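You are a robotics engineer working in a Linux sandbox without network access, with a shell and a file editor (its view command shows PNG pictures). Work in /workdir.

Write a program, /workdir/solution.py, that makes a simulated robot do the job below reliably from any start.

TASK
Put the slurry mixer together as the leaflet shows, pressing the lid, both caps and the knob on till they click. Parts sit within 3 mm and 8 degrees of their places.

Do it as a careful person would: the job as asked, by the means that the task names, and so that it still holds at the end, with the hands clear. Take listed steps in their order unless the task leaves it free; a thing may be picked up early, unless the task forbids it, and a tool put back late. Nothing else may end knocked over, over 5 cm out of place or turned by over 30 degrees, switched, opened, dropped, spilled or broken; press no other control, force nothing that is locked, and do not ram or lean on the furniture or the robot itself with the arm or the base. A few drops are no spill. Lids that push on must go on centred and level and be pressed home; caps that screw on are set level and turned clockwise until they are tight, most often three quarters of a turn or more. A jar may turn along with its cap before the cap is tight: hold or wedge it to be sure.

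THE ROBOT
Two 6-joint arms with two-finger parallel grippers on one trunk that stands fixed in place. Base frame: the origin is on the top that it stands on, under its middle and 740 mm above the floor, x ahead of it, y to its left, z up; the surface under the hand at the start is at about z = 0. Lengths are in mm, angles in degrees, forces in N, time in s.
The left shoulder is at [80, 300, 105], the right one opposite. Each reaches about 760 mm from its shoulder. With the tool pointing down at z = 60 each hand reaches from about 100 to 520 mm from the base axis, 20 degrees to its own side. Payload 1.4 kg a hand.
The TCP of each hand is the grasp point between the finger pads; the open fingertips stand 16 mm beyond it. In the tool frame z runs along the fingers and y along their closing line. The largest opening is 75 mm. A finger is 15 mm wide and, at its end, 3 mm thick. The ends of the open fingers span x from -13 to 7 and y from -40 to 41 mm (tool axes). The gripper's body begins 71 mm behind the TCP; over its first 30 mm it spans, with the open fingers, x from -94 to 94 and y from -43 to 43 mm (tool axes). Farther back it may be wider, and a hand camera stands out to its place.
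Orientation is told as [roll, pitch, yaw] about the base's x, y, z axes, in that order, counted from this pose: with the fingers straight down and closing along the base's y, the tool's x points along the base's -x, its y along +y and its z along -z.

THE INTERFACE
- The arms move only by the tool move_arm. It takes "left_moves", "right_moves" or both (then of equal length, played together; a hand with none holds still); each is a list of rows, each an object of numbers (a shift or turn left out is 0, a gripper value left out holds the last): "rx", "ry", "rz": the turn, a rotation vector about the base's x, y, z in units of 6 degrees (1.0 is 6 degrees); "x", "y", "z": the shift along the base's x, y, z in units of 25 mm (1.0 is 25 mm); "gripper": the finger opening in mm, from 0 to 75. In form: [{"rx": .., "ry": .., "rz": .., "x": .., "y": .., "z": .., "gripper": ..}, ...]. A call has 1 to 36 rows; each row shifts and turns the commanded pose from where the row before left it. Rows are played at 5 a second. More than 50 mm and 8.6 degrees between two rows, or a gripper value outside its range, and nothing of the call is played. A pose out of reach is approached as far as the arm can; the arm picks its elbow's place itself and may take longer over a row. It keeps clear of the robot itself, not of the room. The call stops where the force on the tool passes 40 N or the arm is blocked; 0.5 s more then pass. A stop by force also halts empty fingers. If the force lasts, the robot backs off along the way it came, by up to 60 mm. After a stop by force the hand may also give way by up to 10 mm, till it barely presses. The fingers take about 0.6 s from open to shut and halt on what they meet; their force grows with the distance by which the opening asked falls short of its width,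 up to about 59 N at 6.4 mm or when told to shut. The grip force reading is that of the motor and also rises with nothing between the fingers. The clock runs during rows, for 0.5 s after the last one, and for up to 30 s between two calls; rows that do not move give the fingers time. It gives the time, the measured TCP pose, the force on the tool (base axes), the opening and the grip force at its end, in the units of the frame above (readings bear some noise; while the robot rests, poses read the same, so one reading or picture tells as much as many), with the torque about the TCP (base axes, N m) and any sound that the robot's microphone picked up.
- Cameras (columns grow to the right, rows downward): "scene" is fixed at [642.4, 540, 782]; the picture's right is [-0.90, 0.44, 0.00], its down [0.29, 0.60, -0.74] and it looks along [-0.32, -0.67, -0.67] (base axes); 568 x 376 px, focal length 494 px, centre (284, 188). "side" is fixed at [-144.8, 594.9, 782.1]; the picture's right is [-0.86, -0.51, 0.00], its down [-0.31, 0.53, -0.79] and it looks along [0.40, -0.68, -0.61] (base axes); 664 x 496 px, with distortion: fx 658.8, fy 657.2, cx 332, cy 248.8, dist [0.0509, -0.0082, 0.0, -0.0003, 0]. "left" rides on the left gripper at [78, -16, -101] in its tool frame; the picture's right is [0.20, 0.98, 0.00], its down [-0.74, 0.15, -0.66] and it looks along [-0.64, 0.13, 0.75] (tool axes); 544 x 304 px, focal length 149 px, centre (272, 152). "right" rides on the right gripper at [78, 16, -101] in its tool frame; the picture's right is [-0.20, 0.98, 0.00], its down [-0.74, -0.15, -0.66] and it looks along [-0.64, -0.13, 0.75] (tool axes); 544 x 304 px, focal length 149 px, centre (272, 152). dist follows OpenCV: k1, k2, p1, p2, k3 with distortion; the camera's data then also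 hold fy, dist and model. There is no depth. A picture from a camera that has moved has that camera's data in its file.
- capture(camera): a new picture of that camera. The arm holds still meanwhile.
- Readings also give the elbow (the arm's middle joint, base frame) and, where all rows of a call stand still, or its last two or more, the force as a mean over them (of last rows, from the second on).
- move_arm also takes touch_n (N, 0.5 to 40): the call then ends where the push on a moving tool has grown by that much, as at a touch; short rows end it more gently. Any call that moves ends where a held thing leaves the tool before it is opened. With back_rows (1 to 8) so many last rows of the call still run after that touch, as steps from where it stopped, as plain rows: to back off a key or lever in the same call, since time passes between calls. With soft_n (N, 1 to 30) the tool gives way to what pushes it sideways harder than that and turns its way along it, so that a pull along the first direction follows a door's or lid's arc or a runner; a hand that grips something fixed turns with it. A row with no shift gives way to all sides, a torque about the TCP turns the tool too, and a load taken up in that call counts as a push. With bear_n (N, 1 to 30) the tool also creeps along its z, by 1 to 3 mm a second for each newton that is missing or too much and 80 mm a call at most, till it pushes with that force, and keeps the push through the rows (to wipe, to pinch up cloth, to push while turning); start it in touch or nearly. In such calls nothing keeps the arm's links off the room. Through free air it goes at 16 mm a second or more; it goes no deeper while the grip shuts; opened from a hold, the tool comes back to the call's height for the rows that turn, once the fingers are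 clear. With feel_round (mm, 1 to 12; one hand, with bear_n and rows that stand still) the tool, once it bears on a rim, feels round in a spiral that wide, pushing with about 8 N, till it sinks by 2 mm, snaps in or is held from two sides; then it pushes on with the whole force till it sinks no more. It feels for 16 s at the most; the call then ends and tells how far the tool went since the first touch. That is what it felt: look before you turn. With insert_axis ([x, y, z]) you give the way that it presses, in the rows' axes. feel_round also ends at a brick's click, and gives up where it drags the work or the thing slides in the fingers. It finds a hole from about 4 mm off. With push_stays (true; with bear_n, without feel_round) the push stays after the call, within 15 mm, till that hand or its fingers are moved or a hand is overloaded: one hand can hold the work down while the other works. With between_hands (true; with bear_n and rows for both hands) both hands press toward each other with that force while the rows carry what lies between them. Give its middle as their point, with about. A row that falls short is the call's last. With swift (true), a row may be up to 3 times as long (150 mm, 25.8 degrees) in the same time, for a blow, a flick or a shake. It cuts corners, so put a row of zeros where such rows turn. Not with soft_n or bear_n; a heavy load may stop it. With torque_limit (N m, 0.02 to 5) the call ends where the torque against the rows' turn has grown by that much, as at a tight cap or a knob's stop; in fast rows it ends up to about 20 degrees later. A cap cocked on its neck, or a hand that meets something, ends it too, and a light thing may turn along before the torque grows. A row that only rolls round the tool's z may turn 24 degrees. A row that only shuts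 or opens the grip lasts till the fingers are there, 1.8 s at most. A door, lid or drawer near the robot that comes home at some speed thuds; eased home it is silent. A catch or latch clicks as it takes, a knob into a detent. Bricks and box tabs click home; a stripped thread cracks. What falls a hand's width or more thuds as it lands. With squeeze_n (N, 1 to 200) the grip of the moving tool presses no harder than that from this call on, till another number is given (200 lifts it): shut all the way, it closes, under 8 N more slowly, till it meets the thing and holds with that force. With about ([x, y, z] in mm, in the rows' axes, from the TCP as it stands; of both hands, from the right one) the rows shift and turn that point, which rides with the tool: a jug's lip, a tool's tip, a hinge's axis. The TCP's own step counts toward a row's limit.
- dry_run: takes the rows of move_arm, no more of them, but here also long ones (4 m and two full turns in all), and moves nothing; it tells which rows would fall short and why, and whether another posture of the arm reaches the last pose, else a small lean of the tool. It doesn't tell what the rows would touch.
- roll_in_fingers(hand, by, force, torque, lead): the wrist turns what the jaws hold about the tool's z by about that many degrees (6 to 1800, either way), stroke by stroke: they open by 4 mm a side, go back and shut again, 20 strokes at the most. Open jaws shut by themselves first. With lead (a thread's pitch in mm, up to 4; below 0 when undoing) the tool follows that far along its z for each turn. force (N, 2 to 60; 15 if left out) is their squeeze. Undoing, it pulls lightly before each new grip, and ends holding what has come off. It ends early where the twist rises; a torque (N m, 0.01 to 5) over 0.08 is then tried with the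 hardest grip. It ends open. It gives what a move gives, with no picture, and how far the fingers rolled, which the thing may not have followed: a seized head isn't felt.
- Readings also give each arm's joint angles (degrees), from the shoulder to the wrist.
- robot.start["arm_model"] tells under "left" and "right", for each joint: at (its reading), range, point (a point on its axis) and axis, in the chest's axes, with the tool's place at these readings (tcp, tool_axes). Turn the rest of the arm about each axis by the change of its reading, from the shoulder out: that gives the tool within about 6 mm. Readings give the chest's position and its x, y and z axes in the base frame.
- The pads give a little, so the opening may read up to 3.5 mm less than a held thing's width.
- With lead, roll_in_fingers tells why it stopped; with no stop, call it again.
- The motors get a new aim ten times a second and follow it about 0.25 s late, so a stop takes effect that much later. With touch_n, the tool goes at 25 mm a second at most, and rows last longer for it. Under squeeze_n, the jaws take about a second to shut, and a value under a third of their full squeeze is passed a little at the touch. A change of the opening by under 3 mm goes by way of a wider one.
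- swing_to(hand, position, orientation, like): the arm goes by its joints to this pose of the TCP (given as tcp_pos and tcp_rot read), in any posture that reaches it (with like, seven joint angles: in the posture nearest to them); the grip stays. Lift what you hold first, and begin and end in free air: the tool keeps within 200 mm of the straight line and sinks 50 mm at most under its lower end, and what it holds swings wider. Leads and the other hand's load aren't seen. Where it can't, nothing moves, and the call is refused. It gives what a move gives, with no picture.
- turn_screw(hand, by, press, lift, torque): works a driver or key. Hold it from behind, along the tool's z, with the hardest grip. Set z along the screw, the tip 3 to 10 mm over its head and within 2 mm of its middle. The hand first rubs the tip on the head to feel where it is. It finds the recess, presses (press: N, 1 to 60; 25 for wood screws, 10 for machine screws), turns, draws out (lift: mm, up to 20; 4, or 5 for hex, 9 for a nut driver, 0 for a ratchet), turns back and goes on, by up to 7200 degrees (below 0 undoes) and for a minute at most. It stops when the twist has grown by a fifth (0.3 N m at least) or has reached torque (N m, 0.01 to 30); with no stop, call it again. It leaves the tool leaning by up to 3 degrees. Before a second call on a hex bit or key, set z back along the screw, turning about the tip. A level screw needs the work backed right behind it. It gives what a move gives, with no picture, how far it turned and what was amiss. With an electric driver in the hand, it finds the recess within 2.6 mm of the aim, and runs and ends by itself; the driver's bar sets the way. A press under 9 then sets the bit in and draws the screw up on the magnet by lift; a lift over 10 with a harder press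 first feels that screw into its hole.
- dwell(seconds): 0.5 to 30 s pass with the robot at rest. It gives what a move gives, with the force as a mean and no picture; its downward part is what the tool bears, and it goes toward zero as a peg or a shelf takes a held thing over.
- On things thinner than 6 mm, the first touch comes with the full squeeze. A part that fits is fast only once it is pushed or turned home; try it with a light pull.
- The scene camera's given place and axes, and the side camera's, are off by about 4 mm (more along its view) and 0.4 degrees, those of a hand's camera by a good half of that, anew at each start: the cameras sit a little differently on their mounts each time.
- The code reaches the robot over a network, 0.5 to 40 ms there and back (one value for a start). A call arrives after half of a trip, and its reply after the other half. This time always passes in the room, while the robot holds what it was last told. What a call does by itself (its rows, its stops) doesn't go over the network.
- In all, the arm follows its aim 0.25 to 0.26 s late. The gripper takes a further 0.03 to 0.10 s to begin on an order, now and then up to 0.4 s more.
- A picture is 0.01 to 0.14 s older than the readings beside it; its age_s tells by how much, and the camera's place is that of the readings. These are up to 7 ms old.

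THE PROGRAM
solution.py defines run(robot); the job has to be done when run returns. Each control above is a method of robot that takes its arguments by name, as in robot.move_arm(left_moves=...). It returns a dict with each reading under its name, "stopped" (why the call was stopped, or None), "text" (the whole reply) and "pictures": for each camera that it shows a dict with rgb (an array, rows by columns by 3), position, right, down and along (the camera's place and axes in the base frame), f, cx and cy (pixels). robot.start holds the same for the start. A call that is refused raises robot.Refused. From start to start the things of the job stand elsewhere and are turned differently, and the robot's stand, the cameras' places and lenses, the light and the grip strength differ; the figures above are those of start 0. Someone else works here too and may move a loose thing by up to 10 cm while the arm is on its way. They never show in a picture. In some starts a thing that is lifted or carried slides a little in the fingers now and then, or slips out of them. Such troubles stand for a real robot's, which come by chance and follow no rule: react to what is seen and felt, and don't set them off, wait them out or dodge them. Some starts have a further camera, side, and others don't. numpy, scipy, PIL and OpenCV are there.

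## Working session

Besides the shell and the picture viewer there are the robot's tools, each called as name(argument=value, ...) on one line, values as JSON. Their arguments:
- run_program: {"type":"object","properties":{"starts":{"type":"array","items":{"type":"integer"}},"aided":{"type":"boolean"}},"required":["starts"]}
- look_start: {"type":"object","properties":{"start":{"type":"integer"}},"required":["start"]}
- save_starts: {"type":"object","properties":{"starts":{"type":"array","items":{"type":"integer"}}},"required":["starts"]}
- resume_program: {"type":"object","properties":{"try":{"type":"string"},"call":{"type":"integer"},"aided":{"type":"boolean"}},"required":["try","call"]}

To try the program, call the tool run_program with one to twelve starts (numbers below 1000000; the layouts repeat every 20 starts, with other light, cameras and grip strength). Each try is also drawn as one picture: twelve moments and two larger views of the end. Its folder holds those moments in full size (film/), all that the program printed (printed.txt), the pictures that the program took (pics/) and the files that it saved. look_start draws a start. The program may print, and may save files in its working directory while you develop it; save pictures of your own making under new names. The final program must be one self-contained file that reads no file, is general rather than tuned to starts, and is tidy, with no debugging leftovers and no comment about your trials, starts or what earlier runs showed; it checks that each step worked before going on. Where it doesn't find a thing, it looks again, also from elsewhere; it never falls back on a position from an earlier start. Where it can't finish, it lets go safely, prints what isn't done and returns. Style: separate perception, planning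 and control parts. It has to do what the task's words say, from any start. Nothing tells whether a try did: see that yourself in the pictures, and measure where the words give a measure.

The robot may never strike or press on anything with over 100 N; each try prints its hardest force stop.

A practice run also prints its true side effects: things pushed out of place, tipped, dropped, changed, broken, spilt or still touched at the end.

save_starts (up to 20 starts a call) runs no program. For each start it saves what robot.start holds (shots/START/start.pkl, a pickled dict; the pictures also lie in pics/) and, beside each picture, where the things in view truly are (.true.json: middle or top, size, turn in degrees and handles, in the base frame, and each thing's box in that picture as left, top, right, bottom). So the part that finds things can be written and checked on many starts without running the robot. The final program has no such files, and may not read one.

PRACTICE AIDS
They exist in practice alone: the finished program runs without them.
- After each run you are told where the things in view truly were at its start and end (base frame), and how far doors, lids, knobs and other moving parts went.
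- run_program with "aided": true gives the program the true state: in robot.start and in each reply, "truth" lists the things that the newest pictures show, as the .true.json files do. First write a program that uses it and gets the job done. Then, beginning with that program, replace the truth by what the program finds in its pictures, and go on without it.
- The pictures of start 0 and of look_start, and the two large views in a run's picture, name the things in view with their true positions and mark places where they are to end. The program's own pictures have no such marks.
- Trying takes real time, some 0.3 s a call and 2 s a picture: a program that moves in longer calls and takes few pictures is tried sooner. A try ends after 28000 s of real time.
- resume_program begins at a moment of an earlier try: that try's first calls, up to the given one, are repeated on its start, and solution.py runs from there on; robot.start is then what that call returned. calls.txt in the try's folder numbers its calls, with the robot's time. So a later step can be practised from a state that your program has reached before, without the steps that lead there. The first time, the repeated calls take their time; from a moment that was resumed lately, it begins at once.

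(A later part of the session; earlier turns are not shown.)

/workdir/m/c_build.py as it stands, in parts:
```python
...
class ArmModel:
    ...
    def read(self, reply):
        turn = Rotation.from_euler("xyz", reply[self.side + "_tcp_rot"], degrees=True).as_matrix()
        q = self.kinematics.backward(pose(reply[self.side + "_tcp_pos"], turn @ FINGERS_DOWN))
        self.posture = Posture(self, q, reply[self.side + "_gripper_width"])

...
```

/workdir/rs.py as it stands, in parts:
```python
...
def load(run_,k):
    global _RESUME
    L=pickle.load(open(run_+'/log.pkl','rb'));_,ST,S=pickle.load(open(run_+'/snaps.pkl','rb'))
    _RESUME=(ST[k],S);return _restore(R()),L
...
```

run_program(starts=[100,101,102,103,104,105,106,107,108,109])

```text
start 100: the program ran to its end; ended at 1004 s after 432 calls; force stops 0; side effects: none; picture: runs/024_start100/film.png
truly, at the start (base frame, mm): mixer jug middle [241.0, -196.0, 55.0], turned -107.0 degrees; square shaft middle [465.0, 19.0, 81.0], turned -84.0 degrees; wire beater middle [136.0, -25.0, 15.0], turned -157.0 degrees; beater spacer middle [467.0, 116.0, 6.0], turned 41.0 degrees; wire beater middle [367.0, 26.0, 15.0], turned -46.0 degrees; shaft bush middle [455.0, -137.0, 12.0], turned 134.0 degrees; mixer crank middle [376.0, -103.0, 12.0], turned 79.0 degrees; mixer lid middle [398.0, -235.0, 13.0], turned -73.0 degrees; shaft cap middle [497.0, -213.0, 8.0], turned -129.0 degrees; crank knob middle [235.0, -33.0, 14.0], turned -84.0 degrees; spout cap middle [491.0, -321.0, 8.0], turned 17.0 degrees; broccoli crown middle [386.0, 279.0, 29.0], turned -146.0 degrees; broccoli crown middle [386.0, 207.0, 29.0], turned -99.0 degrees; pineapple chunk middle [312.0, 279.0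, 18.0], turned -177.0 degrees; pineapple chunk middle [313.0, 206.0, 18.0], turned -130.0 degrees; vegetable board middle [314.0, 207.0, 5.0], turned -90.0 degrees
truly, at the end (base frame, mm): mixer jug middle [241.0, -196.0, 55.0], turned -107.0 degrees; square shaft middle [247.0, -177.0, 83.0], turned -16.0 degrees; wire beater middle [247.0, -176.0, 43.0], turned 161.0 degrees; beater spacer middle [247.0, -177.0, 65.0], turned -15.0 degrees; wire beater middle [248.0, -177.0, 85.0], turned -107.0 degrees; shaft bush middle [247.0, -176.0, 126.0], turned 165.0 degrees; mixer crank middle [242.0, -196.0, 150.0], turned -106.0 degrees; mixer lid middle [247.0, -177.0, 115.0], turned -106.0 degrees; shaft cap middle [247.0, -177.0, 158.0], turned -108.0 degrees; crank knob middle [236.0, -218.0, 160.0], turned -117.0 degrees; spout cap middle [214.0, -167.0, 123.0], turned 38.0 degrees; pineapple chunk middle [312.0, 279.0, 18.0], turned -177.0 degrees; pineapple chunk middle [313.0, 206.0, 18.0], turned -130.0 degrees; broccoli crown middle [386.0, 207.0, 29.0], turned -99.0 degrees; mushroom cap middle [242.0, 207.0, 21.0], turned 168.0 degrees; vegetable board middle [314.0, 207.0, 5.0], turned -90.0 degrees
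The mixer is put together.

start 101: the program ran to its end; ended at 1292 s after 529 calls; force stops 0; side effects: none; picture: runs/024_start101/film.png
truly, at the start (base frame, mm): mixer jug middle [356.0, -135.0, 55.0], turned -90.0 degrees; square shaft middle [468.0, -10.0, 81.0], turned -95.0 degrees; wire beater middle [184.0, -87.0, 15.0], turned -106.0 degrees; beater spacer middle [306.0, -251.0, 6.0], turned 53.0 degrees; wire beater middle [288.0, 13.0, 15.0], turned -94.0 degrees; shaft bush middle [482.0, -225.0, 12.0], turned -23.0 degrees; mixer crank middle [409.0, -288.0, 12.0], turned -150.0 degrees; mixer lid middle [206.0, -257.0, 13.0], turned -116.0 degrees; shaft cap middle [120.0, 48.0, 8.0], turned -12.0 degrees; crank knob middle [377.0, -15.0, 14.0], turned 129.0 degrees; spout cap middle [438.0, -97.0, 8.0], turned -129.0 degrees; broccoli crown middle [386.0, 279.0, 29.0], turned -146.0 degrees; broccoli crown middle [386.0, 207.0, 29.0], turned -99.0 degrees; pineapple chunk middle [312.0, 279.0, 18.0], turned -177.0 degrees; pineapple chunk middle [313.0, 206.0, 18.0], turned -130.0 degrees; vegetable board middle [314.0, 207.0, 5.0], turned -90.0 degrees
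truly, at the end (base frame, mm): mixer jug middle [356.0, -134.0, 55.0], turned -90.0 degrees; square shaft middle [356.0, -115.0, 83.0], turned -90.0 degrees; wire beater middle [356.0, -114.0, 85.0], turned -90.0 degrees; beater spacer middle [356.0, -114.0, 65.0], turned 90.0 degrees; wire beater middle [357.0, -114.0, 44.0], turned -90.0 degrees; shaft bush middle [356.0, -115.0, 126.0], turned 6.0 degrees; mixer crank middle [357.0, -135.0, 150.0], turned -91.0 degrees; mixer lid middle [356.0, -115.0, 115.0], turned -90.0 degrees; shaft cap middle [356.0, -115.0, 158.0], turned -66.0 degrees; crank knob middle [356.0, -157.0, 160.0], turned 162.0 degrees; spout cap middle [322.0, -114.0, 123.0], turned -114.0 degrees; pineapple chunk middle [312.0, 279.0, 18.0], turned -177.0 degrees; broccoli crown middle [386.0, 279.0, 29.0], turned -146.0 degrees; mushroom cap middle [242.0, 279.0, 21.0], turned 121.0 degrees; pineapple chunk middle [313.0, 206.0, 18.0], turned -130.0 degrees; broccoli crown middle [386.0, 207.0, 29.0], turned -99.0 degrees
Setback with the bush: it does not go on
The mixer is put together.

start 102: the program ran to its end; ended at 1116 s after 490 calls; force stops 0; side effects: none; picture: runs/024_start102/film.png
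truly, at the start (base frame, mm): mixer jug middle [439.0, -149.0, 55.0], turned 114.0 degrees; square shaft middle [471.0, -11.0, 81.0], turned -67.0 degrees; wire beater middle [191.0, -73.0, 15.0], turned -79.0 degrees; beater spacer middle [125.0, -242.0, 6.0], turned 92.0 degrees; wire beater middle [364.0, 13.0, 15.0], turned -58.0 degrees; shaft bush middle [311.0, -111.0, 12.0], turned -148.0 degrees; mixer crank middle [311.0, -290.0, 12.0], turned -89.0 degrees; mixer lid middle [435.0, -316.0, 13.0], turned 112.0 degrees; shaft cap middle [248.0, -147.0, 8.0], turned -37.0 degrees; crank knob middle [168.0, -225.0, 14.0], turned 119.0 degrees; spout cap middle [266.0, 42.0, 8.0], turned -59.0 degrees; broccoli crown middle [386.0, 279.0, 29.0], turned -146.0 degrees; broccoli crown middle [386.0, 207.0, 29.0], turned -99.0 degrees; pineapple chunk middle [312.0, 279.0, 18.0], turned -177.0 degrees; pineapple chunk middle [313.0, 206.0, 18.0], turned -130.0 degrees; vegetable board middle [314.0, 207.0, 5.0], turned -90.0 degrees
truly, at the end (base frame, mm): mixer jug middle [439.0, -150.0, 55.0], turned 115.0 degrees; square shaft middle [447.0, -167.0, 83.0], turned -64.0 degrees; wire beater middle [447.0, -168.0, 44.0], turned -155.0 degrees; beater spacer middle [447.0, -167.0, 65.0], turned 25.0 degrees; wire beater middle [447.0, -167.0, 85.0], turned -155.0 degrees; shaft bush middle [448.0, -168.0, 126.0], turned -155.0 degrees; mixer crank middle [439.0, -149.0, 150.0], turned 115.0 degrees; mixer lid middle [448.0, -167.0, 115.0], turned 116.0 degrees; shaft cap middle [447.0, -167.0, 158.0], turned -56.0 degrees; crank knob middle [430.0, -128.0, 159.0], turned 140.0 degrees; spout cap middle [478.0, -152.0, 123.0], turned -101.0 degrees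; pineapple chunk middle [312.0, 279.0, 18.0], turned -177.0 degrees; broccoli crown middle [386.0, 279.0, 29.0], turned -146.0 degrees; mushroom cap middle [242.0, 279.0, 21.0], turned 121.0 degrees; pineapple chunk middle [313.0, 206.0, 18.0], turned -130.0 degrees; broccoli crown middle [386.0, 207.0, 29.0], turned -99.0 degrees
The mixer is put together.

start 103: the program ran to its end; ended at 945 s after 417 calls; force stops 0; side effects: none; picture: runs/024_start103/film.png
truly, at the start (base frame, mm): mixer jug middle [360.0, -135.0, 55.0], turned -90.0 degrees; square shaft middle [479.0, -51.0, 81.0], turned -89.0 degrees; wire beater middle [205.0, -5.0, 15.0], turned -66.0 degrees; beater spacer middle [196.0, -137.0, 6.0], turned 168.0 degrees; wire beater middle [378.0, 33.0, 15.0], turned -77.0 degrees; shaft bush middle [167.0, -236.0, 12.0], turned -55.0 degrees; mixer crank middle [261.0, -121.0, 12.0], turned -163.0 degrees; mixer lid middle [348.0, -284.0, 13.0], turned -7.0 degrees; shaft cap middle [484.0, -202.0, 8.0], turned 123.0 degrees; crank knob middle [85.0, -134.0, 14.0], turned -43.0 degrees; spout cap middle [219.0, -222.0, 8.0], turned -74.0 degrees; broccoli crown middle [386.0, 279.0, 29.0], turned -146.0 degrees; broccoli crown middle [386.0, 207.0, 29.0], turned -99.0 degrees; pineapple chunk middle [312.0, 279.0, 18.0], turned -177.0 degrees; pineapple chunk middle [313.0, 206.0, 18.0], turned -130.0 degrees; vegetable board middle [314.0, 207.0, 5.0], turned -90.0 degrees
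truly, at the end (base frame, mm): mixer jug middle [360.0, -135.0, 55.0], turned -90.0 degrees; square shaft middle [361.0, -115.0, 83.0], turned -89.0 degrees; wire beater middle [360.0, -114.0, 44.0], turned -90.0 degrees; beater spacer middle [361.0, -114.0, 65.0], turned -180.0 degrees; wire beater middle [361.0, -114.0, 85.0], turned -89.0 degrees; shaft bush middle [361.0, -115.0, 126.0], turned 1.0 degrees; mixer crank middle [362.0, -134.0, 150.0], turned -89.0 degrees; mixer lid middle [360.0, -115.0, 115.0], turned -90.0 degrees; shaft cap middle [361.0, -114.0, 158.0], turned 133.0 degrees; crank knob middle [362.0, -157.0, 160.0], turned -66.0 degrees; spout cap middle [326.0, -115.0, 123.0], turned -37.0 degrees; pineapple chunk middle [312.0, 279.0, 18.0], turned -177.0 degrees; broccoli crown middle [386.0, 279.0, 29.0], turned -146.0 degrees; mushroom cap middle [242.0, 279.0, 21.0], turned 121.0 degrees; mushroom cap middle [242.0, 207.0, 21.0], turned 168.0 degrees; vegetable board middle [314.0, 207.0, 5.0], turned -90.0 degrees
The mixer is put together.

start 104: the program ran to its end; ended at 1012 s after 448 calls; force stops 0; side effects: none; picture: runs/024_start104/film.png
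truly, at the start (base frame, mm): mixer jug middle [445.0, -138.0, 55.0], turned -100.0 degrees; square shaft middle [416.0, 8.0, 81.0], turned -79.0 degrees; wire beater middle [126.0, -144.0, 15.0], turned 165.0 degrees; beater spacer middle [256.0, -145.0, 6.0], turned 0.0 degrees; wire beater middle [326.0, 39.0, 15.0], turned -6.0 degrees; shaft bush middle [270.0, -45.0, 12.0], turned -85.0 degrees; mixer crank middle [233.0, -262.0, 12.0], turned 109.0 degrees; mixer lid middle [346.0, -287.0, 13.0], turned -99.0 degrees; shaft cap middle [135.0, -240.0, 8.0], turned 41.0 degrees; crank knob middle [330.0, -123.0, 14.0], turned 34.0 degrees; spout cap middle [491.0, -326.0, 8.0], turned 77.0 degrees; broccoli crown middle [386.0, 279.0, 29.0], turned -146.0 degrees; broccoli crown middle [386.0, 207.0, 29.0], turned -99.0 degrees; pineapple chunk middle [312.0, 279.0, 18.0], turned -177.0 degrees; pineapple chunk middle [313.0, 206.0, 18.0], turned -130.0 degrees; vegetable board middle [314.0, 207.0, 5.0], turned -90.0 degrees
truly, at the end (base frame, mm): mixer jug middle [445.0, -138.0, 55.0], turned -100.0 degrees; square shaft middle [450.0, -118.0, 83.0], turned -100.0 degrees; wire beater middle [449.0, -118.0, 86.0], turned 170.0 degrees; beater spacer middle [449.0, -118.0, 65.0], turned -10.0 degrees; wire beater middle [449.0, -118.0, 44.0], turned -9.0 degrees; shaft bush middle [450.0, -118.0, 126.0], turned -99.0 degrees; mixer crank middle [447.0, -138.0, 150.0], turned -101.0 degrees; mixer lid middle [449.0, -118.0, 115.0], turned -100.0 degrees; shaft cap middle [450.0, -118.0, 158.0], turned -28.0 degrees; crank knob middle [443.0, -160.0, 160.0], turned 26.0 degrees; spout cap middle [416.0, -112.0, 123.0], turned 103.0 degrees; pineapple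 chunk middle [312.0, 279.0, 18.0], turned -177.0 degrees; broccoli crown middle [386.0, 279.0, 29.0], turned -146.0 degrees; mushroom cap middle [242.0, 279.0, 21.0], turned 121.0 degrees; pineapple chunk middle [313.0, 206.0, 18.0], turned -130.0 degrees; broccoli crown middle [386.0, 207.0, 29.0], turned -99.0 degrees
Setback with the shaft: the jug is not where it was
The mixer is put together.

start 105: the program ran to its end; ended at 953 s after 417 calls; force stops 0; side effects: none; picture: runs/024_start105/film.png
truly, at the start (base frame, mm): mixer jug middle [357.0, -224.0, 55.0], turned -94.0 degrees; square shaft middle [473.0, -46.0, 81.0], turned -98.0 degrees; wire beater middle [155.0, -130.0, 15.0], turned -25.0 degrees; beater spacer middle [483.0, -160.0, 6.0], turned -63.0 degrees; wire beater middle [285.0, -73.0, 15.0], turned -29.0 degrees; shaft bush middle [121.0, -448.0, 12.0], turned 140.0 degrees; mixer crank middle [191.0, -380.0, 12.0], turned -10.0 degrees; mixer lid middle [395.0, -384.0, 13.0], turned 169.0 degrees; shaft cap middle [307.0, -322.0, 8.0], turned -89.0 degrees; crank knob middle [381.0, -104.0, 14.0], turned 13.0 degrees; spout cap middle [265.0, -290.0, 8.0], turned 45.0 degrees; skewer rack middle [361.0, 345.0, 94.0], turned -90.0 degrees; broccoli crown middle [386.0, 179.0, 29.0], turned -146.0 degrees; pineapple chunk middle [312.0, 179.0, 18.0], turned -177.0 degrees; steel skewer middle [411.0, 483.0, 90.0], turned -90.0 degrees; broccoli crown middle [386.0, 107.0, 29.0], turned -99.0 degrees
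truly, at the end (base frame, mm): mixer jug middle [357.0, -224.0, 55.0], turned -94.0 degrees; wire beater middle [358.0, -204.0, 44.0], turned -89.0 degrees; beater spacer middle [358.0, -204.0, 65.0], turned -2.0 degrees; wire beater middle [358.0, -204.0, 85.0], turned 0.0 degrees; shaft bush middle [358.0, -205.0, 126.0], turned 177.0 degrees; mixer crank middle [356.0, -224.0, 150.0], turned -94.0 degrees; mixer lid middle [358.0, -205.0, 115.0], turned -95.0 degrees; shaft cap middle [357.0, -204.0, 158.0], turned -77.0 degrees; crank knob middle [354.0, -246.0, 160.0], turned 40.0 degrees; spout cap middle [325.0, -202.0, 123.0], turned 71.0 degrees; skewer rack middle [361.0, 345.0, 94.0], turned -90.0 degrees; pineapple chunk middle [312.0, 179.0, 18.0], turned -177.0 degrees; broccoli crown middle [386.0, 179.0, 29.0], turned -146.0 degrees; mushroom cap middle [242.0, 179.0, 21.0], turned 121.0 degrees; steel skewer middle [411.0, 483.0, 90.0], turned -90.0 degrees; rack knob middle [226.0, 428.0, 11.0], turned 90.0 degrees
The mixer is put together.

start 106: the program ran to its end; ended at 1183 s after 490 calls; force stops 0; side effects: none; picture: runs/024_start106/film.png
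truly, at the start (base frame, mm): mixer jug middle [372.0, -133.0, 55.0], turned -88.0 degrees; square shaft middle [471.0, 53.0, 81.0], turned -80.0 degrees; wire beater middle [251.0, -42.0, 15.0], turned -14.0 degrees; beater spacer middle [470.0, -105.0, 6.0], turned -144.0 degrees; wire beater middle [367.0, 26.0, 15.0], turned -166.0 degrees; shaft bush middle [290.0, -194.0, 12.0], turned -69.0 degrees; mixer crank middle [168.0, -223.0, 12.0], turned 48.0 degrees; mixer lid middle [450.0, -284.0, 13.0], turned -178.0 degrees; shaft cap middle [291.0, -236.0, 8.0], turned -170.0 degrees; crank knob middle [364.0, -306.0, 14.0], turned 34.0 degrees; spout cap middle [246.0, 49.0, 8.0], turned 28.0 degrees; broccoli crown middle [386.0, 279.0, 29.0], turned -146.0 degrees; broccoli crown middle [386.0, 207.0, 29.0], turned -99.0 degrees; pineapple chunk middle [312.0, 279.0, 18.0], turned -177.0 degrees; pineapple chunk middle [313.0, 206.0, 18.0], turned -130.0 degrees; vegetable board middle [314.0, 207.0, 5.0], turned -90.0 degrees
truly, at the end (base frame, mm): mixer jug middle [372.0, -133.0, 55.0], turned -88.0 degrees; square shaft middle [371.0, -112.0, 83.0], turned -88.0 degrees; wire beater middle [371.0, -113.0, 43.0], turned -88.0 degrees; beater spacer middle [370.0, -112.0, 65.0], turned 1.0 degrees; wire beater middle [370.0, -112.0, 85.0], turned -178.0 degrees; shaft bush middle [371.0, -112.0, 126.0], turned -87.0 degrees; mixer crank middle [371.0, -132.0, 150.0], turned -88.0 degrees; mixer lid middle [371.0, -113.0, 115.0], turned -89.0 degrees; shaft cap middle [371.0, -112.0, 158.0], turned -163.0 degrees; crank knob middle [372.0, -154.0, 160.0], turned 64.0 degrees; spout cap middle [337.0, -114.0, 123.0], turned -1.0 degrees; broccoli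 crown middle [386.0, 279.0, 29.0], turned -146.0 degrees; pineapple chunk middle [312.0, 279.0, 18.0], turned -177.0 degrees; pineapple chunk middle [313.0, 206.0, 18.0], turned -130.0 degrees; broccoli crown middle [386.0, 207.0, 29.0], turned -99.0 degrees; mushroom cap middle [242.0, 207.0, 21.0], turned 168.0 degrees
Setback with the lid: it is not where it was
The mixer is put together.

start 107: the program ran to its end; ended at 1025 s after 447 calls; force stops 0; side effects: none; picture: runs/024_start107/film.png
truly, at the start (base frame, mm): mixer jug middle [348.0, -127.0, 55.0], turned -160.0 degrees; square shaft middle [461.0, -2.0, 81.0], turned -67.0 degrees; wire beater middle [187.0, 29.0, 15.0], turned 172.0 degrees; beater spacer middle [205.0, -310.0, 6.0], turned 176.0 degrees; wire beater middle [324.0, 19.0, 15.0], turned 61.0 degrees; shaft bush middle [154.0, -318.0, 12.0], turned 97.0 degrees; mixer crank middle [146.0, -69.0, 12.0], turned 56.0 degrees; mixer lid middle [326.0, -287.0, 13.0], turned -132.0 degrees; shaft cap middle [214.0, -94.0, 8.0], turned -87.0 degrees; crank knob middle [181.0, -144.0, 14.0], turned -143.0 degrees; spout cap middle [80.0, -181.0, 8.0], turned 8.0 degrees; broccoli crown middle [386.0, 279.0, 29.0], turned -146.0 degrees; broccoli crown middle [386.0, 207.0, 29.0], turned -99.0 degrees; pineapple chunk middle [312.0, 279.0, 18.0], turned -177.0 degrees; pineapple chunk middle [313.0, 206.0, 18.0], turned -130.0 degrees; vegetable board middle [314.0, 207.0, 5.0], turned -90.0 degrees
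truly, at the end (base frame, mm): mixer jug middle [348.0, -127.0, 55.0], turned -160.0 degrees; square shaft middle [367.0, -121.0, 83.0], turned -71.0 degrees; wire beater middle [366.0, -120.0, 44.0], turned -168.0 degrees; beater spacer middle [366.0, -120.0, 65.0], turned -78.0 degrees; wire beater middle [366.0, -120.0, 85.0], turned 12.0 degrees; shaft bush middle [366.0, -120.0, 126.0], turned -160.0 degrees; mixer crank middle [347.0, -127.0, 150.0], turned -161.0 degrees; mixer lid middle [366.0, -120.0, 115.0], turned -159.0 degrees; shaft cap middle [366.0, -121.0, 158.0], turned -114.0 degrees; crank knob middle [326.0, -135.0, 160.0], turned -151.0 degrees; spout cap middle [354.0, -88.0, 123.0], turned 102.0 degrees; broccoli crown middle [386.0, 279.0, 29.0], turned -146.0 degrees; pineapple chunk middle [313.0, 206.0, 18.0], turned -130.0 degrees; broccoli crown middle [386.0, 207.0, 29.0], turned -99.0 degrees; mushroom cap middle [242.0, 207.0, 21.0], turned 168.0 degrees; vegetable board middle [314.0, 207.0, 5.0], turned -90.0 degrees
The mixer is put together.

start 108: the program ran to its end; ended at 1273 s after 545 calls; force stops 0; side effects: none; picture: runs/024_start108/film.png
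truly, at the start (base frame, mm): mixer jug middle [373.0, -123.0, 55.0], turned 75.0 degrees; square shaft middle [467.0, 46.0, 81.0], turned -90.0 degrees; wire beater middle [120.0, 3.0, 15.0], turned 97.0 degrees; beater spacer middle [399.0, 31.0, 6.0], turned -78.0 degrees; wire beater middle [130.0, -106.0, 15.0], turned -17.0 degrees; shaft bush middle [273.0, -140.0, 12.0], turned -56.0 degrees; mixer crank middle [125.0, -196.0, 12.0], turned 40.0 degrees; mixer lid middle [343.0, -288.0, 13.0], turned 95.0 degrees; shaft cap middle [214.0, -136.0, 8.0], turned 180.0 degrees; crank knob middle [239.0, 48.0, 14.0], turned -177.0 degrees; spout cap middle [233.0, -235.0, 8.0], turned -179.0 degrees; broccoli crown middle [386.0, 279.0, 29.0], turned -146.0 degrees; broccoli crown middle [386.0, 207.0, 29.0], turned -99.0 degrees; pineapple chunk middle [312.0, 279.0, 18.0], turned -177.0 degrees; pineapple chunk middle [313.0, 206.0, 18.0], turned -130.0 degrees; vegetable board middle [314.0, 207.0, 5.0], turned -90.0 degrees
truly, at the end (base frame, mm): mixer jug middle [373.0, -123.0, 55.0], turned 75.0 degrees; square shaft middle [369.0, -142.0, 83.0], turned -107.0 degrees; wire beater middle [369.0, -142.0, 44.0], turned 70.0 degrees; beater spacer middle [369.0, -142.0, 65.0], turned -110.0 degrees; wire beater middle [369.0, -142.0, 85.0], turned -20.0 degrees; shaft bush middle [369.0, -142.0, 126.0], turned -19.0 degrees; mixer crank middle [375.0, -123.0, 150.0], turned 74.0 degrees; mixer lid middle [368.0, -142.0, 115.0], turned 75.0 degrees; shaft cap middle [369.0, -142.0, 158.0], turned 164.0 degrees; crank knob middle [381.0, -101.0, 160.0], turned 159.0 degrees; spout cap middle [401.0, -151.0, 123.0], turned -179.0 degrees; pineapple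 chunk middle [312.0, 279.0, 18.0], turned -177.0 degrees; broccoli crown middle [386.0, 279.0, 29.0], turned -146.0 degrees; mushroom cap middle [242.0, 279.0, 21.0], turned 121.0 degrees; pineapple chunk middle [313.0, 206.0, 18.0], turned -130.0 degrees; broccoli crown middle [386.0, 207.0, 29.0], turned -99.0 degrees
Setback with the lid: stopped in row 9 (right hand): the held thing left the tool; the commanded pose is now the measured one
Setback with the crank: stopped in row 9 (right hand): the held thing left the tool; the commanded pose is now the measured one
The mixer is put together.

start 109: the program ran to its end; ended at 1247 s after 516 calls; force stops 0; side effects: none; picture: runs/024_start109/film.png
truly, at the start (base frame, mm): mixer jug middle [334.0, -122.0, 55.0], turned -92.0 degrees; square shaft middle [466.0, 0.0, 81.0], turned -90.0 degrees; wire beater middle [242.0, 41.0, 15.0], turned -101.0 degrees; beater spacer middle [258.0, -162.0, 6.0], turned -22.0 degrees; wire beater middle [368.0, 31.0, 15.0], turned -66.0 degrees; shaft bush middle [194.0, -311.0, 12.0], turned -42.0 degrees; mixer crank middle [436.0, -140.0, 12.0], turned 55.0 degrees; mixer lid middle [387.0, -300.0, 13.0], turned 43.0 degrees; shaft cap middle [141.0, -47.0, 8.0], turned 113.0 degrees; crank knob middle [176.0, -97.0, 14.0], turned 123.0 degrees; spout cap middle [125.0, -213.0, 8.0], turned 95.0 degrees; broccoli crown middle [386.0, 279.0, 29.0], turned -146.0 degrees; broccoli crown middle [386.0, 207.0, 29.0], turned -99.0 degrees; pineapple chunk middle [312.0, 279.0, 18.0], turned -177.0 degrees; pineapple chunk middle [313.0, 206.0, 18.0], turned -130.0 degrees; vegetable board middle [314.0, 207.0, 5.0], turned -90.0 degrees
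truly, at the end (base frame, mm): mixer jug middle [334.0, -122.0, 55.0], turned -92.0 degrees; square shaft middle [335.0, -102.0, 83.0], turned -95.0 degrees; wire beater middle [335.0, -102.0, 43.0], turned -100.0 degrees; beater spacer middle [335.0, -102.0, 65.0], turned -10.0 degrees; wire beater middle [335.0, -103.0, 85.0], turned -10.0 degrees; shaft bush middle [335.0, -102.0, 126.0], turned -2.0 degrees; mixer crank middle [335.0, -122.0, 150.0], turned -91.0 degrees; mixer lid middle [335.0, -102.0, 115.0], turned -92.0 degrees; shaft cap middle [335.0, -102.0, 158.0], turned 79.0 degrees; crank knob middle [334.0, -145.0, 160.0], turned 94.0 degrees; spout cap middle [301.0, -101.0, 123.0], turned -101.0 degrees; pineapple chunk middle [312.0, 279.0, 18.0], turned -177.0 degrees; broccoli crown middle [386.0, 279.0, 29.0], turned -146.0 degrees; mushroom cap middle [242.0, 279.0, 21.0], turned 121.0 degrees; vegetable board middle [314.0, 207.0, 5.0], turned -90.0 degrees; skewer rack middle [361.0, 445.0, 94.0], turned -90.0 degrees
The mixer is put together.
```

```bash
cd /workdir && cat > y1.py <<'EOF'
import pickle,sys,glob,re
import numpy as np
def w(a): return (a+45)%90-45
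for r in sys.argv[1:]:
    L=pickle.load(open(f'runs/{r}/log.pkl','rb'))
    notes=open(f'runs/{r}/notes.txt').read().split('\n')
    marks={int(n.split()[0]):n.split()[2] for n in notes if ' placed ' in n}
    last={}
    print(r)
    for i,(n,k,o) in enumerate(L):
        for t in o.get('truth',[]):
            nm=t['name']
            if nm=='wire beater': nm+=('1' if 35<t['centre'][2]<50 else '2' if 80<t['centre'][2]<90 else 'x')
            last[nm]=t
        if i in marks:
            j=last['mixer jug']['yaw']
            print('  ',i,marks[i].ljust(7),' '.join('%s %5.1f'%(s,w(last[x]['yaw']-j)) for s,x in(('shaft','square shaft'),('b1','wire beater1'),('sp','beater spacer'),('b2','wire beater2'),('bush','shaft bush'),('crank','mixer crank')) if x in last and last[x]['centre'][2]>35))
EOF
timeout 550 python3 y1.py 022_start13 022_start16 022_start17 022_start18 022_start19 022_start22 022_start26 022_start27
```

```text
022_start13
   84 shaft   shaft   1.0
   118 beater  shaft   1.0 b1   1.0
   150 spacer  shaft   1.0 b1   1.0 sp   1.0
   184 beater  shaft   1.0 b1   1.0 sp   0.0 b2  -2.0
   229 lid     shaft   1.0 b1   1.0 sp   0.0 b2  -2.0
   264 spout   shaft   1.0 b1   1.0 sp   0.0 b2  -2.0
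   306 bush    shaft   1.0 b1   1.0 sp   0.0 b2  -2.0 bush   0.0
   360 crank   shaft   1.0 b1   1.0 sp   0.0 b2  -2.0 bush   1.0 crank   1.0
   399 shaft   shaft   1.0 b1   1.0 sp   0.0 b2  -2.0 bush   1.0 crank   2.0
   444 knob    shaft   1.0 b1   2.0 sp   1.0 b2   1.0 bush   3.0 crank   1.0
022_start16
   87 shaft   shaft   2.0
   124 beater  shaft   2.0 b1   2.0
   161 spacer  shaft   2.0 b1   2.0 sp   1.0
   195 beater  shaft   2.0 b1   2.0 sp   1.0 b2   3.0
   245 lid     shaft   2.0 b1   2.0 sp   1.0 b2   3.0
   284 spout   shaft   2.0 b1   2.0 sp   1.0 b2   3.0
   341 bush    shaft   2.0 b1   2.0 sp   1.0 b2   3.0 bush  -1.0
   383 crank   shaft   2.0 b1   2.0 sp   1.0 b2   3.0 bush   1.0 crank   2.0
   420 shaft   shaft   2.0 b1   2.0 sp   1.0 b2   3.0 bush   1.0 crank   2.0
   465 knob    shaft   0.0 b1  -1.0 sp  -2.0 b2  -1.0 bush   1.0 crank   0.0
022_start17
   100 shaft   shaft   0.0
   137 beater  shaft   2.0 b1   4.0
   179 spacer  shaft   2.0 b1   4.0 sp   2.0
   213 beater  shaft   3.0 b1   5.0 sp   3.0 b2   2.0
   257 lid     shaft   3.0 b1   5.0 sp   3.0 b2   2.0
   290 spout   shaft   2.0 b1   5.0 sp   2.0 b2   2.0
   334 bush    shaft   2.0 b1   4.0 sp   2.0 b2   2.0 bush   1.0
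   372 crank   shaft   2.0 b1   5.0 sp   2.0 b2   2.0 bush   2.0 crank   2.0
   405 shaft   shaft   2.0 b1   4.0 sp   2.0 b2   2.0 bush   3.0 crank   2.0
   454 knob    shaft   0.0 b1   3.0 sp   0.0 b2   0.0 bush   2.0 crank   0.0
022_start18
   83 shaft   shaft   1.0
   119 beater  shaft   2.0 b1   2.0 b2   2.0
   155 spacer  shaft   2.0 b1   2.0 sp   1.0 b2   2.0
   190 beater  shaft   2.0 b1   2.0 sp   1.0 b2   2.0
   238 lid     shaft   2.0 b1   2.0 sp   1.0 b2   2.0
   273 spout   shaft   2.0 b1   2.0 sp   1.0 b2   2.0
   320 bush    shaft   2.0 b1   2.0 sp   1.0 b2   2.0 bush   1.0
   362 crank   shaft   1.0 b1   2.0 sp   1.0 b2   2.0 bush   1.0 crank   1.0
   399 shaft   shaft   1.0 b1   1.0 sp   0.0 b2   1.0 bush   0.0 crank  -1.0
   435 knob    shaft   1.0 b1   1.0 sp   0.0 b2   1.0 bush   1.0 crank   1.0
022_start19
   87 shaft   shaft   0.0
   124 beater  shaft   0.0 b1   0.0
   159 spacer  shaft   0.0 b1   0.0 sp   1.0
   193 beater  shaft   0.0 b1   0.0 sp   0.0 b2   1.0
   258 lid     shaft   0.0 b1   0.0 sp   0.0 b2   1.0
   292 spout   shaft   0.0 b1   0.0 sp   0.0 b2   1.0
   335 bush    shaft   1.0 b1   2.0 sp   2.0 b2   2.0 bush   1.0
   376 crank   shaft   2.0 b1   1.0 sp   2.0 b2   2.0 bush   2.0 crank   2.0
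   412 shaft   shaft   2.0 b1   1.0 sp   2.0 b2   2.0 bush   2.0 crank   2.0
   456 knob    shaft   0.0 b1   0.0 sp   0.0 b2   0.0 bush   1.0 crank   0.0
022_start22
   77 shaft   shaft   0.0
   114 beater  shaft   0.0 b1   2.0 b2   2.0
   192 spacer  shaft  -1.0 b1   1.0 sp   0.0 b2   2.0
   224 beater  shaft  -1.0 b1   1.0 sp   0.0 b2  -1.0
   303 lid     shaft  -1.0 b1   1.0 sp   0.0 b2  -1.0
   335 spout   shaft  -1.0 b1   1.0 sp   0.0 b2  -1.0
   377 bush    shaft  -1.0 b1   1.0 sp   0.0 b2  -1.0 bush  -1.0
   428 crank   shaft   0.0 b1   1.0 sp   1.0 b2  -1.0 bush  -1.0 crank   0.0
   464 shaft   shaft  -1.0 b1   1.0 sp   0.0 b2  -1.0 bush  -1.0 crank   1.0
   499 knob    shaft  -1.0 b1   0.0 sp   0.0 b2  -1.0 bush  -1.0 crank   0.0
022_start26
   182 shaft   shaft   1.0
   217 beater  shaft   2.0 b1   4.0
   250 spacer  shaft   6.0 b1   7.0 sp   6.0
   285 beater  shaft   6.0 b1   8.0 sp   6.0 b2   7.0
   340 lid     shaft   6.0 b1   7.0 sp   6.0 b2   7.0
   373 spout   shaft   6.0 b1   7.0 sp   6.0 b2   7.0
   423 bush    shaft   2.0 b1   4.0 sp   2.0 b2   3.0 bush   1.0
   456 crank   shaft   2.0 b1   4.0 sp   2.0 b2   3.0 bush   2.0 crank   2.0
   491 shaft   shaft   2.0 b1   4.0 sp   2.0 b2   3.0 bush   2.0 crank   2.0
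   536 knob    shaft   1.0 b1   5.0 sp   3.0 b2   3.0 bush   5.0 crank   1.0
022_start27
   76 shaft   shaft   4.0
   111 beater  shaft   4.0 b1   5.0 b2   5.0
   145 spacer  shaft   7.0 b1   7.0 sp   6.0 b2   5.0
   178 beater  shaft   7.0 b1   7.0 sp   6.0 b2   8.0
   224 lid     shaft   7.0 b1   7.0 sp   6.0 b2   8.0
   265 spout   shaft   7.0 b1   7.0 sp   6.0 b2   8.0
   326 bush    shaft  -1.0 b1  -1.0 sp  -2.0 b2   0.0 bush  -3.0
   362 crank   shaft  -2.0 b1  -1.0 sp  -2.0 b2  -1.0 bush  -3.0 crank  -2.0
   400 shaft   shaft  -2.0 b1  -2.0 sp  -3.0 b2  -1.0 bush  -3.0 crank  -3.0
   445 knob    shaft   0.0 b1   1.0 sp   0.0 b2   2.0 bush  -2.0 crank   0.0
```

View /workdir/runs/024_start108/film.png

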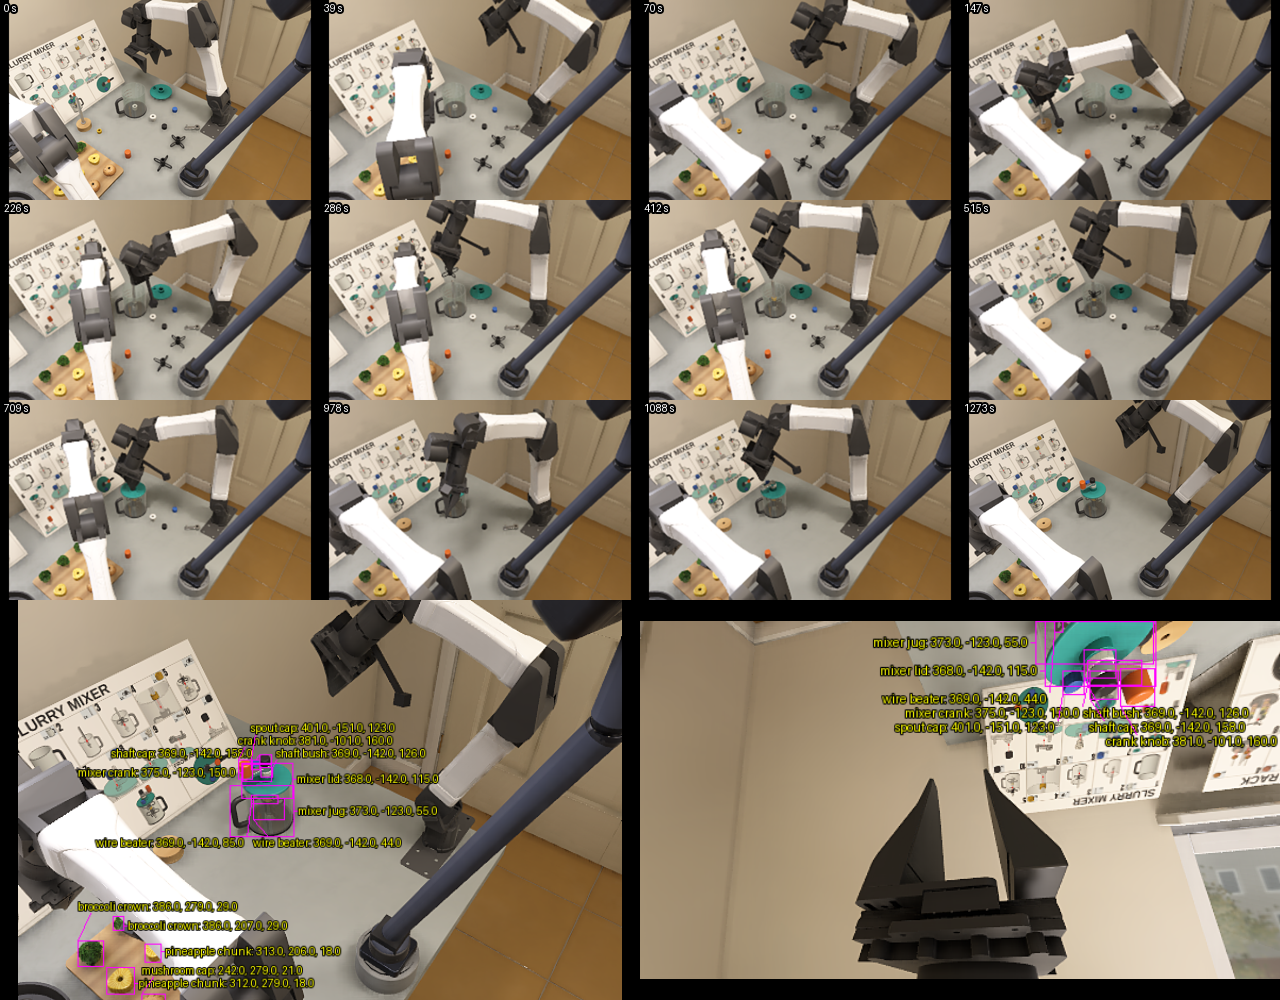

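```bash
cd /workdir && cat > y2.py <<'EOF'
import pickle,sys,glob,re
import numpy as np
def w(a): return (a+45)%90-45
for r in sys.argv[2:]:
    L=pickle.load(open(f'runs/{r}/log.pkl','rb'))
    notes=open(f'runs/{r}/notes.txt').read().split('\n')
    N={}
    for n in notes:
        if n[:1].isdigit(): N.setdefault(int(n.split()[0]),[]).append(n.split()[1])
    a=[int(n.split()[0]) for n in notes if ' placed '+sys.argv[1] in n][0]
    last={};prev=None
    print(r)
    for i,(n,k,o) in enumerate(L):
        for t in o.get('truth',[]):
            nm=t['name']
            if nm=='wire beater': nm+=('1' if 35<t['centre'][2]<50 else '2' if 80<t['centre'][2]<90 else 'x')
            last[nm]=t
        if i>=a:
            j=last['mixer jug']['yaw']
            s=' '.join('%s %3.0f'%(s,w(last[x]['yaw']-j)) for s,x in(('shaft','square shaft'),('b1','wire beater1'),('sp','beater spacer'),('b2','wire beater2'),('bush','shaft bush'),('crank','mixer crank')) if x in last and last[x]['centre'][2]>35)
            if s!=prev: print('  ',i,n[:4],s,' '.join(N.get(i,[])))
            prev=s
EOF
timeout 550 python3 y2.py "shaft cap" 022_start13 022_start26 022_start27 022_start16; tail -42 runs/024_start107/calls.txt | cut -c1-150
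```

```text
022_start13
   399 move shaft   1 b1   1 sp   0 b2  -2 bush   1 crank   2 placed
   425 move shaft   3 b1  -2 sp  -2 b2  -2 bush   2 crank   3 TEXT in
   426 capt shaft   3 b1   3 sp   3 b2   4 bush   2 crank   3 
   427 capt shaft   3 b1   6 sp   6 b2   7 bush   2 crank   3 drift watch seen
   428 move shaft   3 b1  11 sp  11 b2  11 bush   3 crank   3 
   429 move shaft   4 b1  10 sp  10 b2  10 bush   4 crank   4 
   435 move shaft   6 b1   6 sp   6 b2  10 bush   6 crank   5 
   438 move shaft   1 b1   1 sp   0 b2   1 bush   3 crank   1 
   441 move shaft   1 b1   2 sp   1 b2   1 bush   3 crank   1 
022_start26
   491 move shaft   2 b1   4 sp   2 b2   3 bush   2 crank   2 placed
   517 move shaft   4 b1   6 sp   5 b2   5 bush   3 crank   5 in
   520 move shaft   2 b1   4 sp   3 b2   3 bush   2 crank   2 TEXT press
   527 move shaft   6 b1  10 sp   8 b2   8 bush   6 crank   6 
   530 move shaft   1 b1   5 sp   3 b2   3 bush   5 crank   1 
022_start27
   400 move shaft  -2 b1  -2 sp  -3 b2  -1 bush  -3 crank  -3 placed
   426 move shaft  -3 b1  -3 sp  -4 b2  -2 bush  -4 crank  -4 TEXT in
   436 move shaft  -5 b1  -4 sp  -5 b2  -4 bush  -4 crank  -5 
   439 move shaft   1 b1   1 sp   0 b2   2 bush  -2 crank   0 
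   442 move shaft   0 b1   1 sp   0 b2   2 bush  -2 crank   0 
022_start16
   420 move shaft   2 b1   2 sp   1 b2   3 bush   1 crank   2 placed
   445 move shaft   3 b1   2 sp   1 b2   3 bush   1 crank   3 in
   448 move shaft   3 b1   2 sp   2 b2   3 bush   1 crank   3 TEXT press
   449 move shaft   3 b1   2 sp   1 b2   3 bush   2 crank   2 
   450 move shaft   2 b1   2 sp   1 b2   3 bush   1 crank   2 
   456 move shaft   1 b1   1 sp   0 b2   1 bush   2 crank   2 
   459 move shaft  -1 b1  -1 sp  -2 b2  -1 bush   1 crank   0 
   462 move shaft   0 b1  -1 sp  -2 b2  -1 bush   1 crank   0 
406 944.5 s move_arm
407 948.2 s move_arm
408 948.3 s capture
409 950.4 s dry_run
410 954.9 s move_arm
411 955.0 s capture
412 955.9 s dry_run
413 960.9 s move_arm
414 960.9 s capture
415 960.9 s capture
416 965.3 s move_arm
417 965.4 s capture
418 965.4 s capture
419 968.8 s move_arm
420 968.9 s capture
421 968.9 s capture
422 975.2 s move_arm
423 975.3 s capture
424 975.3 s capture
425 978.6 s move_arm
426 980.9 s move_arm
427 983.2 s move_arm
428 984.8 s move_arm
429 987.9 s move_arm
430 988.0 s capture
431 988.0 s capture
432 988.6 s capture
433 988.7 s capture
434 991.8 s move_arm
435 994.3 s move_arm
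436 997.0 s move_arm
437 1004.4 s move_arm
438 1008.3 s move_arm
439 1010.7 s move_arm
440 1013.0 s move_arm
441 1015.8 s move_arm
442 1015.8 s capture
443 1015.9 s capture
444 1016.5 s dry_run
445 1021.4 s move_arm
446 1021.5 s dry_run
447 1025.2 s move_arm
```

```bash
cd /workdir && cat d9.py lt.py x_drop.py d7.py rs.py; sed -n 60,125p m/e_find.py
```

```text
from lt import *
def _note(a,R=None,*b):
    if a=='rivals': print('     ',sorted(R,key=lambda r:-r[3])[:4],R[0])
for r in sys.argv[2:]:
    job,V,T=last_tour(r);s=job.scene
    V=V[:int(sys.argv[1])];sw=Sweep(V)
    for k,(c,tilt,yaw) in T.items():
        if k in TUMBLES and c[2]>0:
            t0=time.time();sc,t=sw.find_fallen(k,[x for x in s.things if x.kind in(JUG,STAND)])
            err=norm(apply(t.frame(),k.height/2*UP)-c)
            print(r,k.name,'true',tilt,'found',round(lean_of(t.frame())),'%.2f err %.1f  %.0fs'%(sc,err,time.time()-t0),'' if abs(tilt%(180 if k is SPACER else 360)-lean_of(t.frame()))<20 and err<4 else 'WRONG',flush=True)
from rs import *
NM={SHAFT:'square shaft',BEATER:'wire beater',SPACER:'beater spacer',LID:'mixer lid',SPOUT_CAP:'spout cap',BUSH:'shaft bush',CRANK:'mixer crank',SHAFT_CAP:'shaft cap',KNOB:'crank knob'}
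def last_tour(run_):
    ST=pickle.load(open('runs/'+run_+'/snaps.pkl','rb'))[1]
    job,L=load('runs/'+run_,min(ST));s=job.scene
    T0=tposes(truth(int(run_.split('start')[1])%20))
    P=[(c,s.the(k).position) for k,c,y in T0 if k is not BEATER and k is not CRANK]
    G,_=rigid([a for a,b in P],[b for a,b in P])
    job,L=load('runs/'+run_,max(ST))
    V=[upto(job,L,i) for i in range(max(ST)+1,len(L)) if L[i][0]=='capture']
    T={}
    for n,kw,o in L[max(ST):]:
        for t in o.get('truth',[]):
            if t['name']!='wire beater' or t['tilt']>10 or t['name'] not in T: T[t['name']]=t
    return job,V,{k:(apply(G,T[n]['centre']),T[n]['tilt'],T[n]['yaw']) for k,n in NM.items() if n in T}
_NM={SHAFT:'square shaft',BEATER:'wire beater',SPACER:'beater spacer',LID:'mixer lid',SPOUT_CAP:'spout cap',BUSH:'shaft bush',CRANK:'mixer crank',SHAFT_CAP:'shaft cap',KNOB:'crank knob'}
def run(robot):
    job=Job(robot);job.survey();_save(job);s=job.scene;h=job.hand;arm=s.right
    for step in STEPS[2:]+STEPS[:1]:
        part=s.the(step.kind);out=[]
        for k in range(3):
            try:
                job.fetch(part,moves_for(s,part,step),k)
                h.slide(raised(arm.frame(),-10))
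                h.grip(part.kind.waist.width+6);h.grip(part.kind.waist.width+16)
                part.put(*job.home)
                T=min(_truth(_NM[part.kind]),key=lambda t:norm(np.array(t[0])-part.position))
                out.append((T[2],round(norm((np.array(T[0])-part.position)[:2]))))
                if T[2]>15 or not s.confirm(s.look(arm),part): break
            except Setback as e:
                out.append(str(e)[:20]);h.grip(part.kind.waist.width+16);job.withdraw()
                if part is s.held(): part.put(*job.home)
                break
            except ValueError: out.append('unseen');break
        print(part.kind.name,out)
    job.park(h);_save(job);job.tour((job.hand,job.eye),False)
from rs import *
_note=lambda *a:0
for run_ in sys.argv[1:]:
    ST=pickle.load(open('runs/'+run_+'/snaps.pkl','rb'))[1];k=min(ST)
    job,L=load('runs/'+run_,k);s=job.scene
    V=[v for v in (upto(job,L,i) for i in range(1,k+1) if L[i][0]=='capture')]
    sw=Sweep(V);out=[]
    for kind in (LID,KNOB,SPOUT_CAP,SPACER,STAND,BEATER,JUG,SHAFT_CAP,BUSH,CRANK):
        sc,t=sw.find(kind,s.things);tr=s.the(kind)
        out.append(f'{kind.name[:7]} {likeness(best_views(V,tr,6),tr,s.things):.2f}/{sc:.2f}'+(f'{t.position[:2].round()}' if sc>.28 else ''))
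    print(run_,' '.join(out),flush=True)
from lib import *
exec(open('m/z_dev.py').read().split("_KINDS =")[1].split("_run = run")[0].join(["_KINDS =",""]))
class R:pass
def load(run_,k):
    global _RESUME
    L=pickle.load(open(run_+'/log.pkl','rb'));_,ST,S=pickle.load(open(run_+'/snaps.pkl','rb'))
    _RESUME=(ST[k],S);return _restore(R()),L
def upto(job,L,i):
    s=job.scene
    for arm in (s.left,s.right):
        arm.read([o for n,kw,o in L[:i+1] if arm.side+'_tcp_pos' in o][-1])
    if L[i][0]=='capture':
        arm=getattr(s,L[i][1]['camera']);p=L[i][2]['pictures'][arm.side];arm.read_picture(p);return View(arm,p,s.other(arm))
            total = total + grain_of(*slopes(sample(view.rgb, uv)), 4.0) * weight[..., None]
            count = count + weight[..., None]
        return (total / count).astype(np.float32)

    def layer(self, z):
        if z not in self.layers:
            rim = (self.RIM, self.RIM)
            self.layers[z] = np.pad(self.laid_on(pose(z * UP)), (rim, rim, (0, 0)))
        return self.layers[z]

    def match(self, shape, frame):
        """For every cell, how well the level edges of a shape match when it is moved there."""
        points, along, keep = shape.edges_from(apply(inverse(frame), 1e4 * UP))
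        eyes = apply(inverse(frame), ring(300, 300))
        keep &= ~np.all([shape.hides(points, eye, -0.35) for eye in eyes], 0)
        points, along = apply(frame, points), along @ frame[:3, :3].T
        keep = np.flatnonzero(keep & (abs(along[:, 2]) < 0.5))
        rows, columns = self.grid.shape[:2]
        total = np.zeros((rows, columns), np.float32)
        for point, direction in zip(points[keep], -doubled(unit(along[keep, :2]))):
            x, y = np.round(point[:2] / self.CELL).astype(int) + self.RIM
            layer = self.layer(1 + 2.25 * round((point[2] - 1) / 2.25))
            total += cv2.transform(layer[y:y + rows, x:x + columns], direction[None])
        return total / len(keep)

    def guesses(self, kind, lie, count):
        """The likeliest poses for a part that lies this way."""
        period = kind.period if abs(lie[2, 2]) > 0.99 else 360
        yaws = np.arange(0, max(period, 1), 6.0)
        scores = np.array([self.match(kind.shape, upright((0, 0, 0), yaw) @ lie) for yaw in yaws])
        best = scores.max(0)
        peaks = np.argwhere(best >= cv2.dilate(best, np.ones((7, 7))))
        for row, column in peaks[np.argsort(-best[tuple(peaks.T)])[:count]]:
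            yield upright(self.grid[row, column], yaws[scores[:, row, column].argmax()])

    def find(self, kind, others, lie=np.eye(4)):
        """The likeness of the best match for a part where none of the others is, and that match."""
        guesses = [Thing(kind).put(origin, on_table(1.5, 5), lie=lie) for origin in self.guesses(kind, lie, 25)]
        guesses = [g for g in guesses if not any(overlap(g, other) for other in others)]
        guesses.sort(key=lambda g: -likeness(best_views(self.views, g, 4), g))
        results = [(fit(best_views(self.views, g, 6), g, others, 100), g) for g in guesses[:3]]
        return max(results, key=lambda result: result[0], default=(0.0, None))

    def find_fallen(self, kind, others):
        """The same for a part that may have tumbled. It is taken to lie the way that explains the most edges."""
        lies = [np.eye(4)] + [kind.shape.grounded(twist((0, 0, 0, 0, lean, 0)) @ pose(-kind.height / 2 * UP))
                              for lean in TUMBLES.get(kind, [])]
        score, best = max((self.find(kind, others, lie) for lie in lies), key=lambda result: result[0])
        if kind not in TUMBLES or best is None:
            return score, best
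        views, origin = best_views(self.views, best, 10), best.loosen().origin
        rivals = [Thing(kind).put(origin @ turned(yaw), on_table(2, 20), lie=lie)
                  for lie in lies for yaw in range(0, 360, 360 if abs(lie[2, 2]) > 0.99 else 60)]
        results = [(fit(views, rival, others, 150), rival) for rival in rivals]
        _note('rivals', [(round(lean_of(r.frame())), round(yaw_of(r.loosen().origin)), round(float(s), 2), round((s - 0.25) * edge_length(views, r, others))) for s, r in results])
        return max(results, key=lambda result: (result[0] - 0.25) * edge_length(views, result[1], others))


def edge_length(views, thing, others):
    """How much of a thing's edges the pictures show, weighted as in edge_match."""
    return sum(np.sum(v.detail(apply(thing.frame(), v.outline(thing, others)[0])) ** 2) for v in views)


def leaflet_foot(views, nearest, y):
    """How far ahead the leaning leaflet stands at this y, if that shows, or else the nearest it can be."""
    sweep = Sweep(views, np.array([(20, y - 110), (170, y + 110)]))
```

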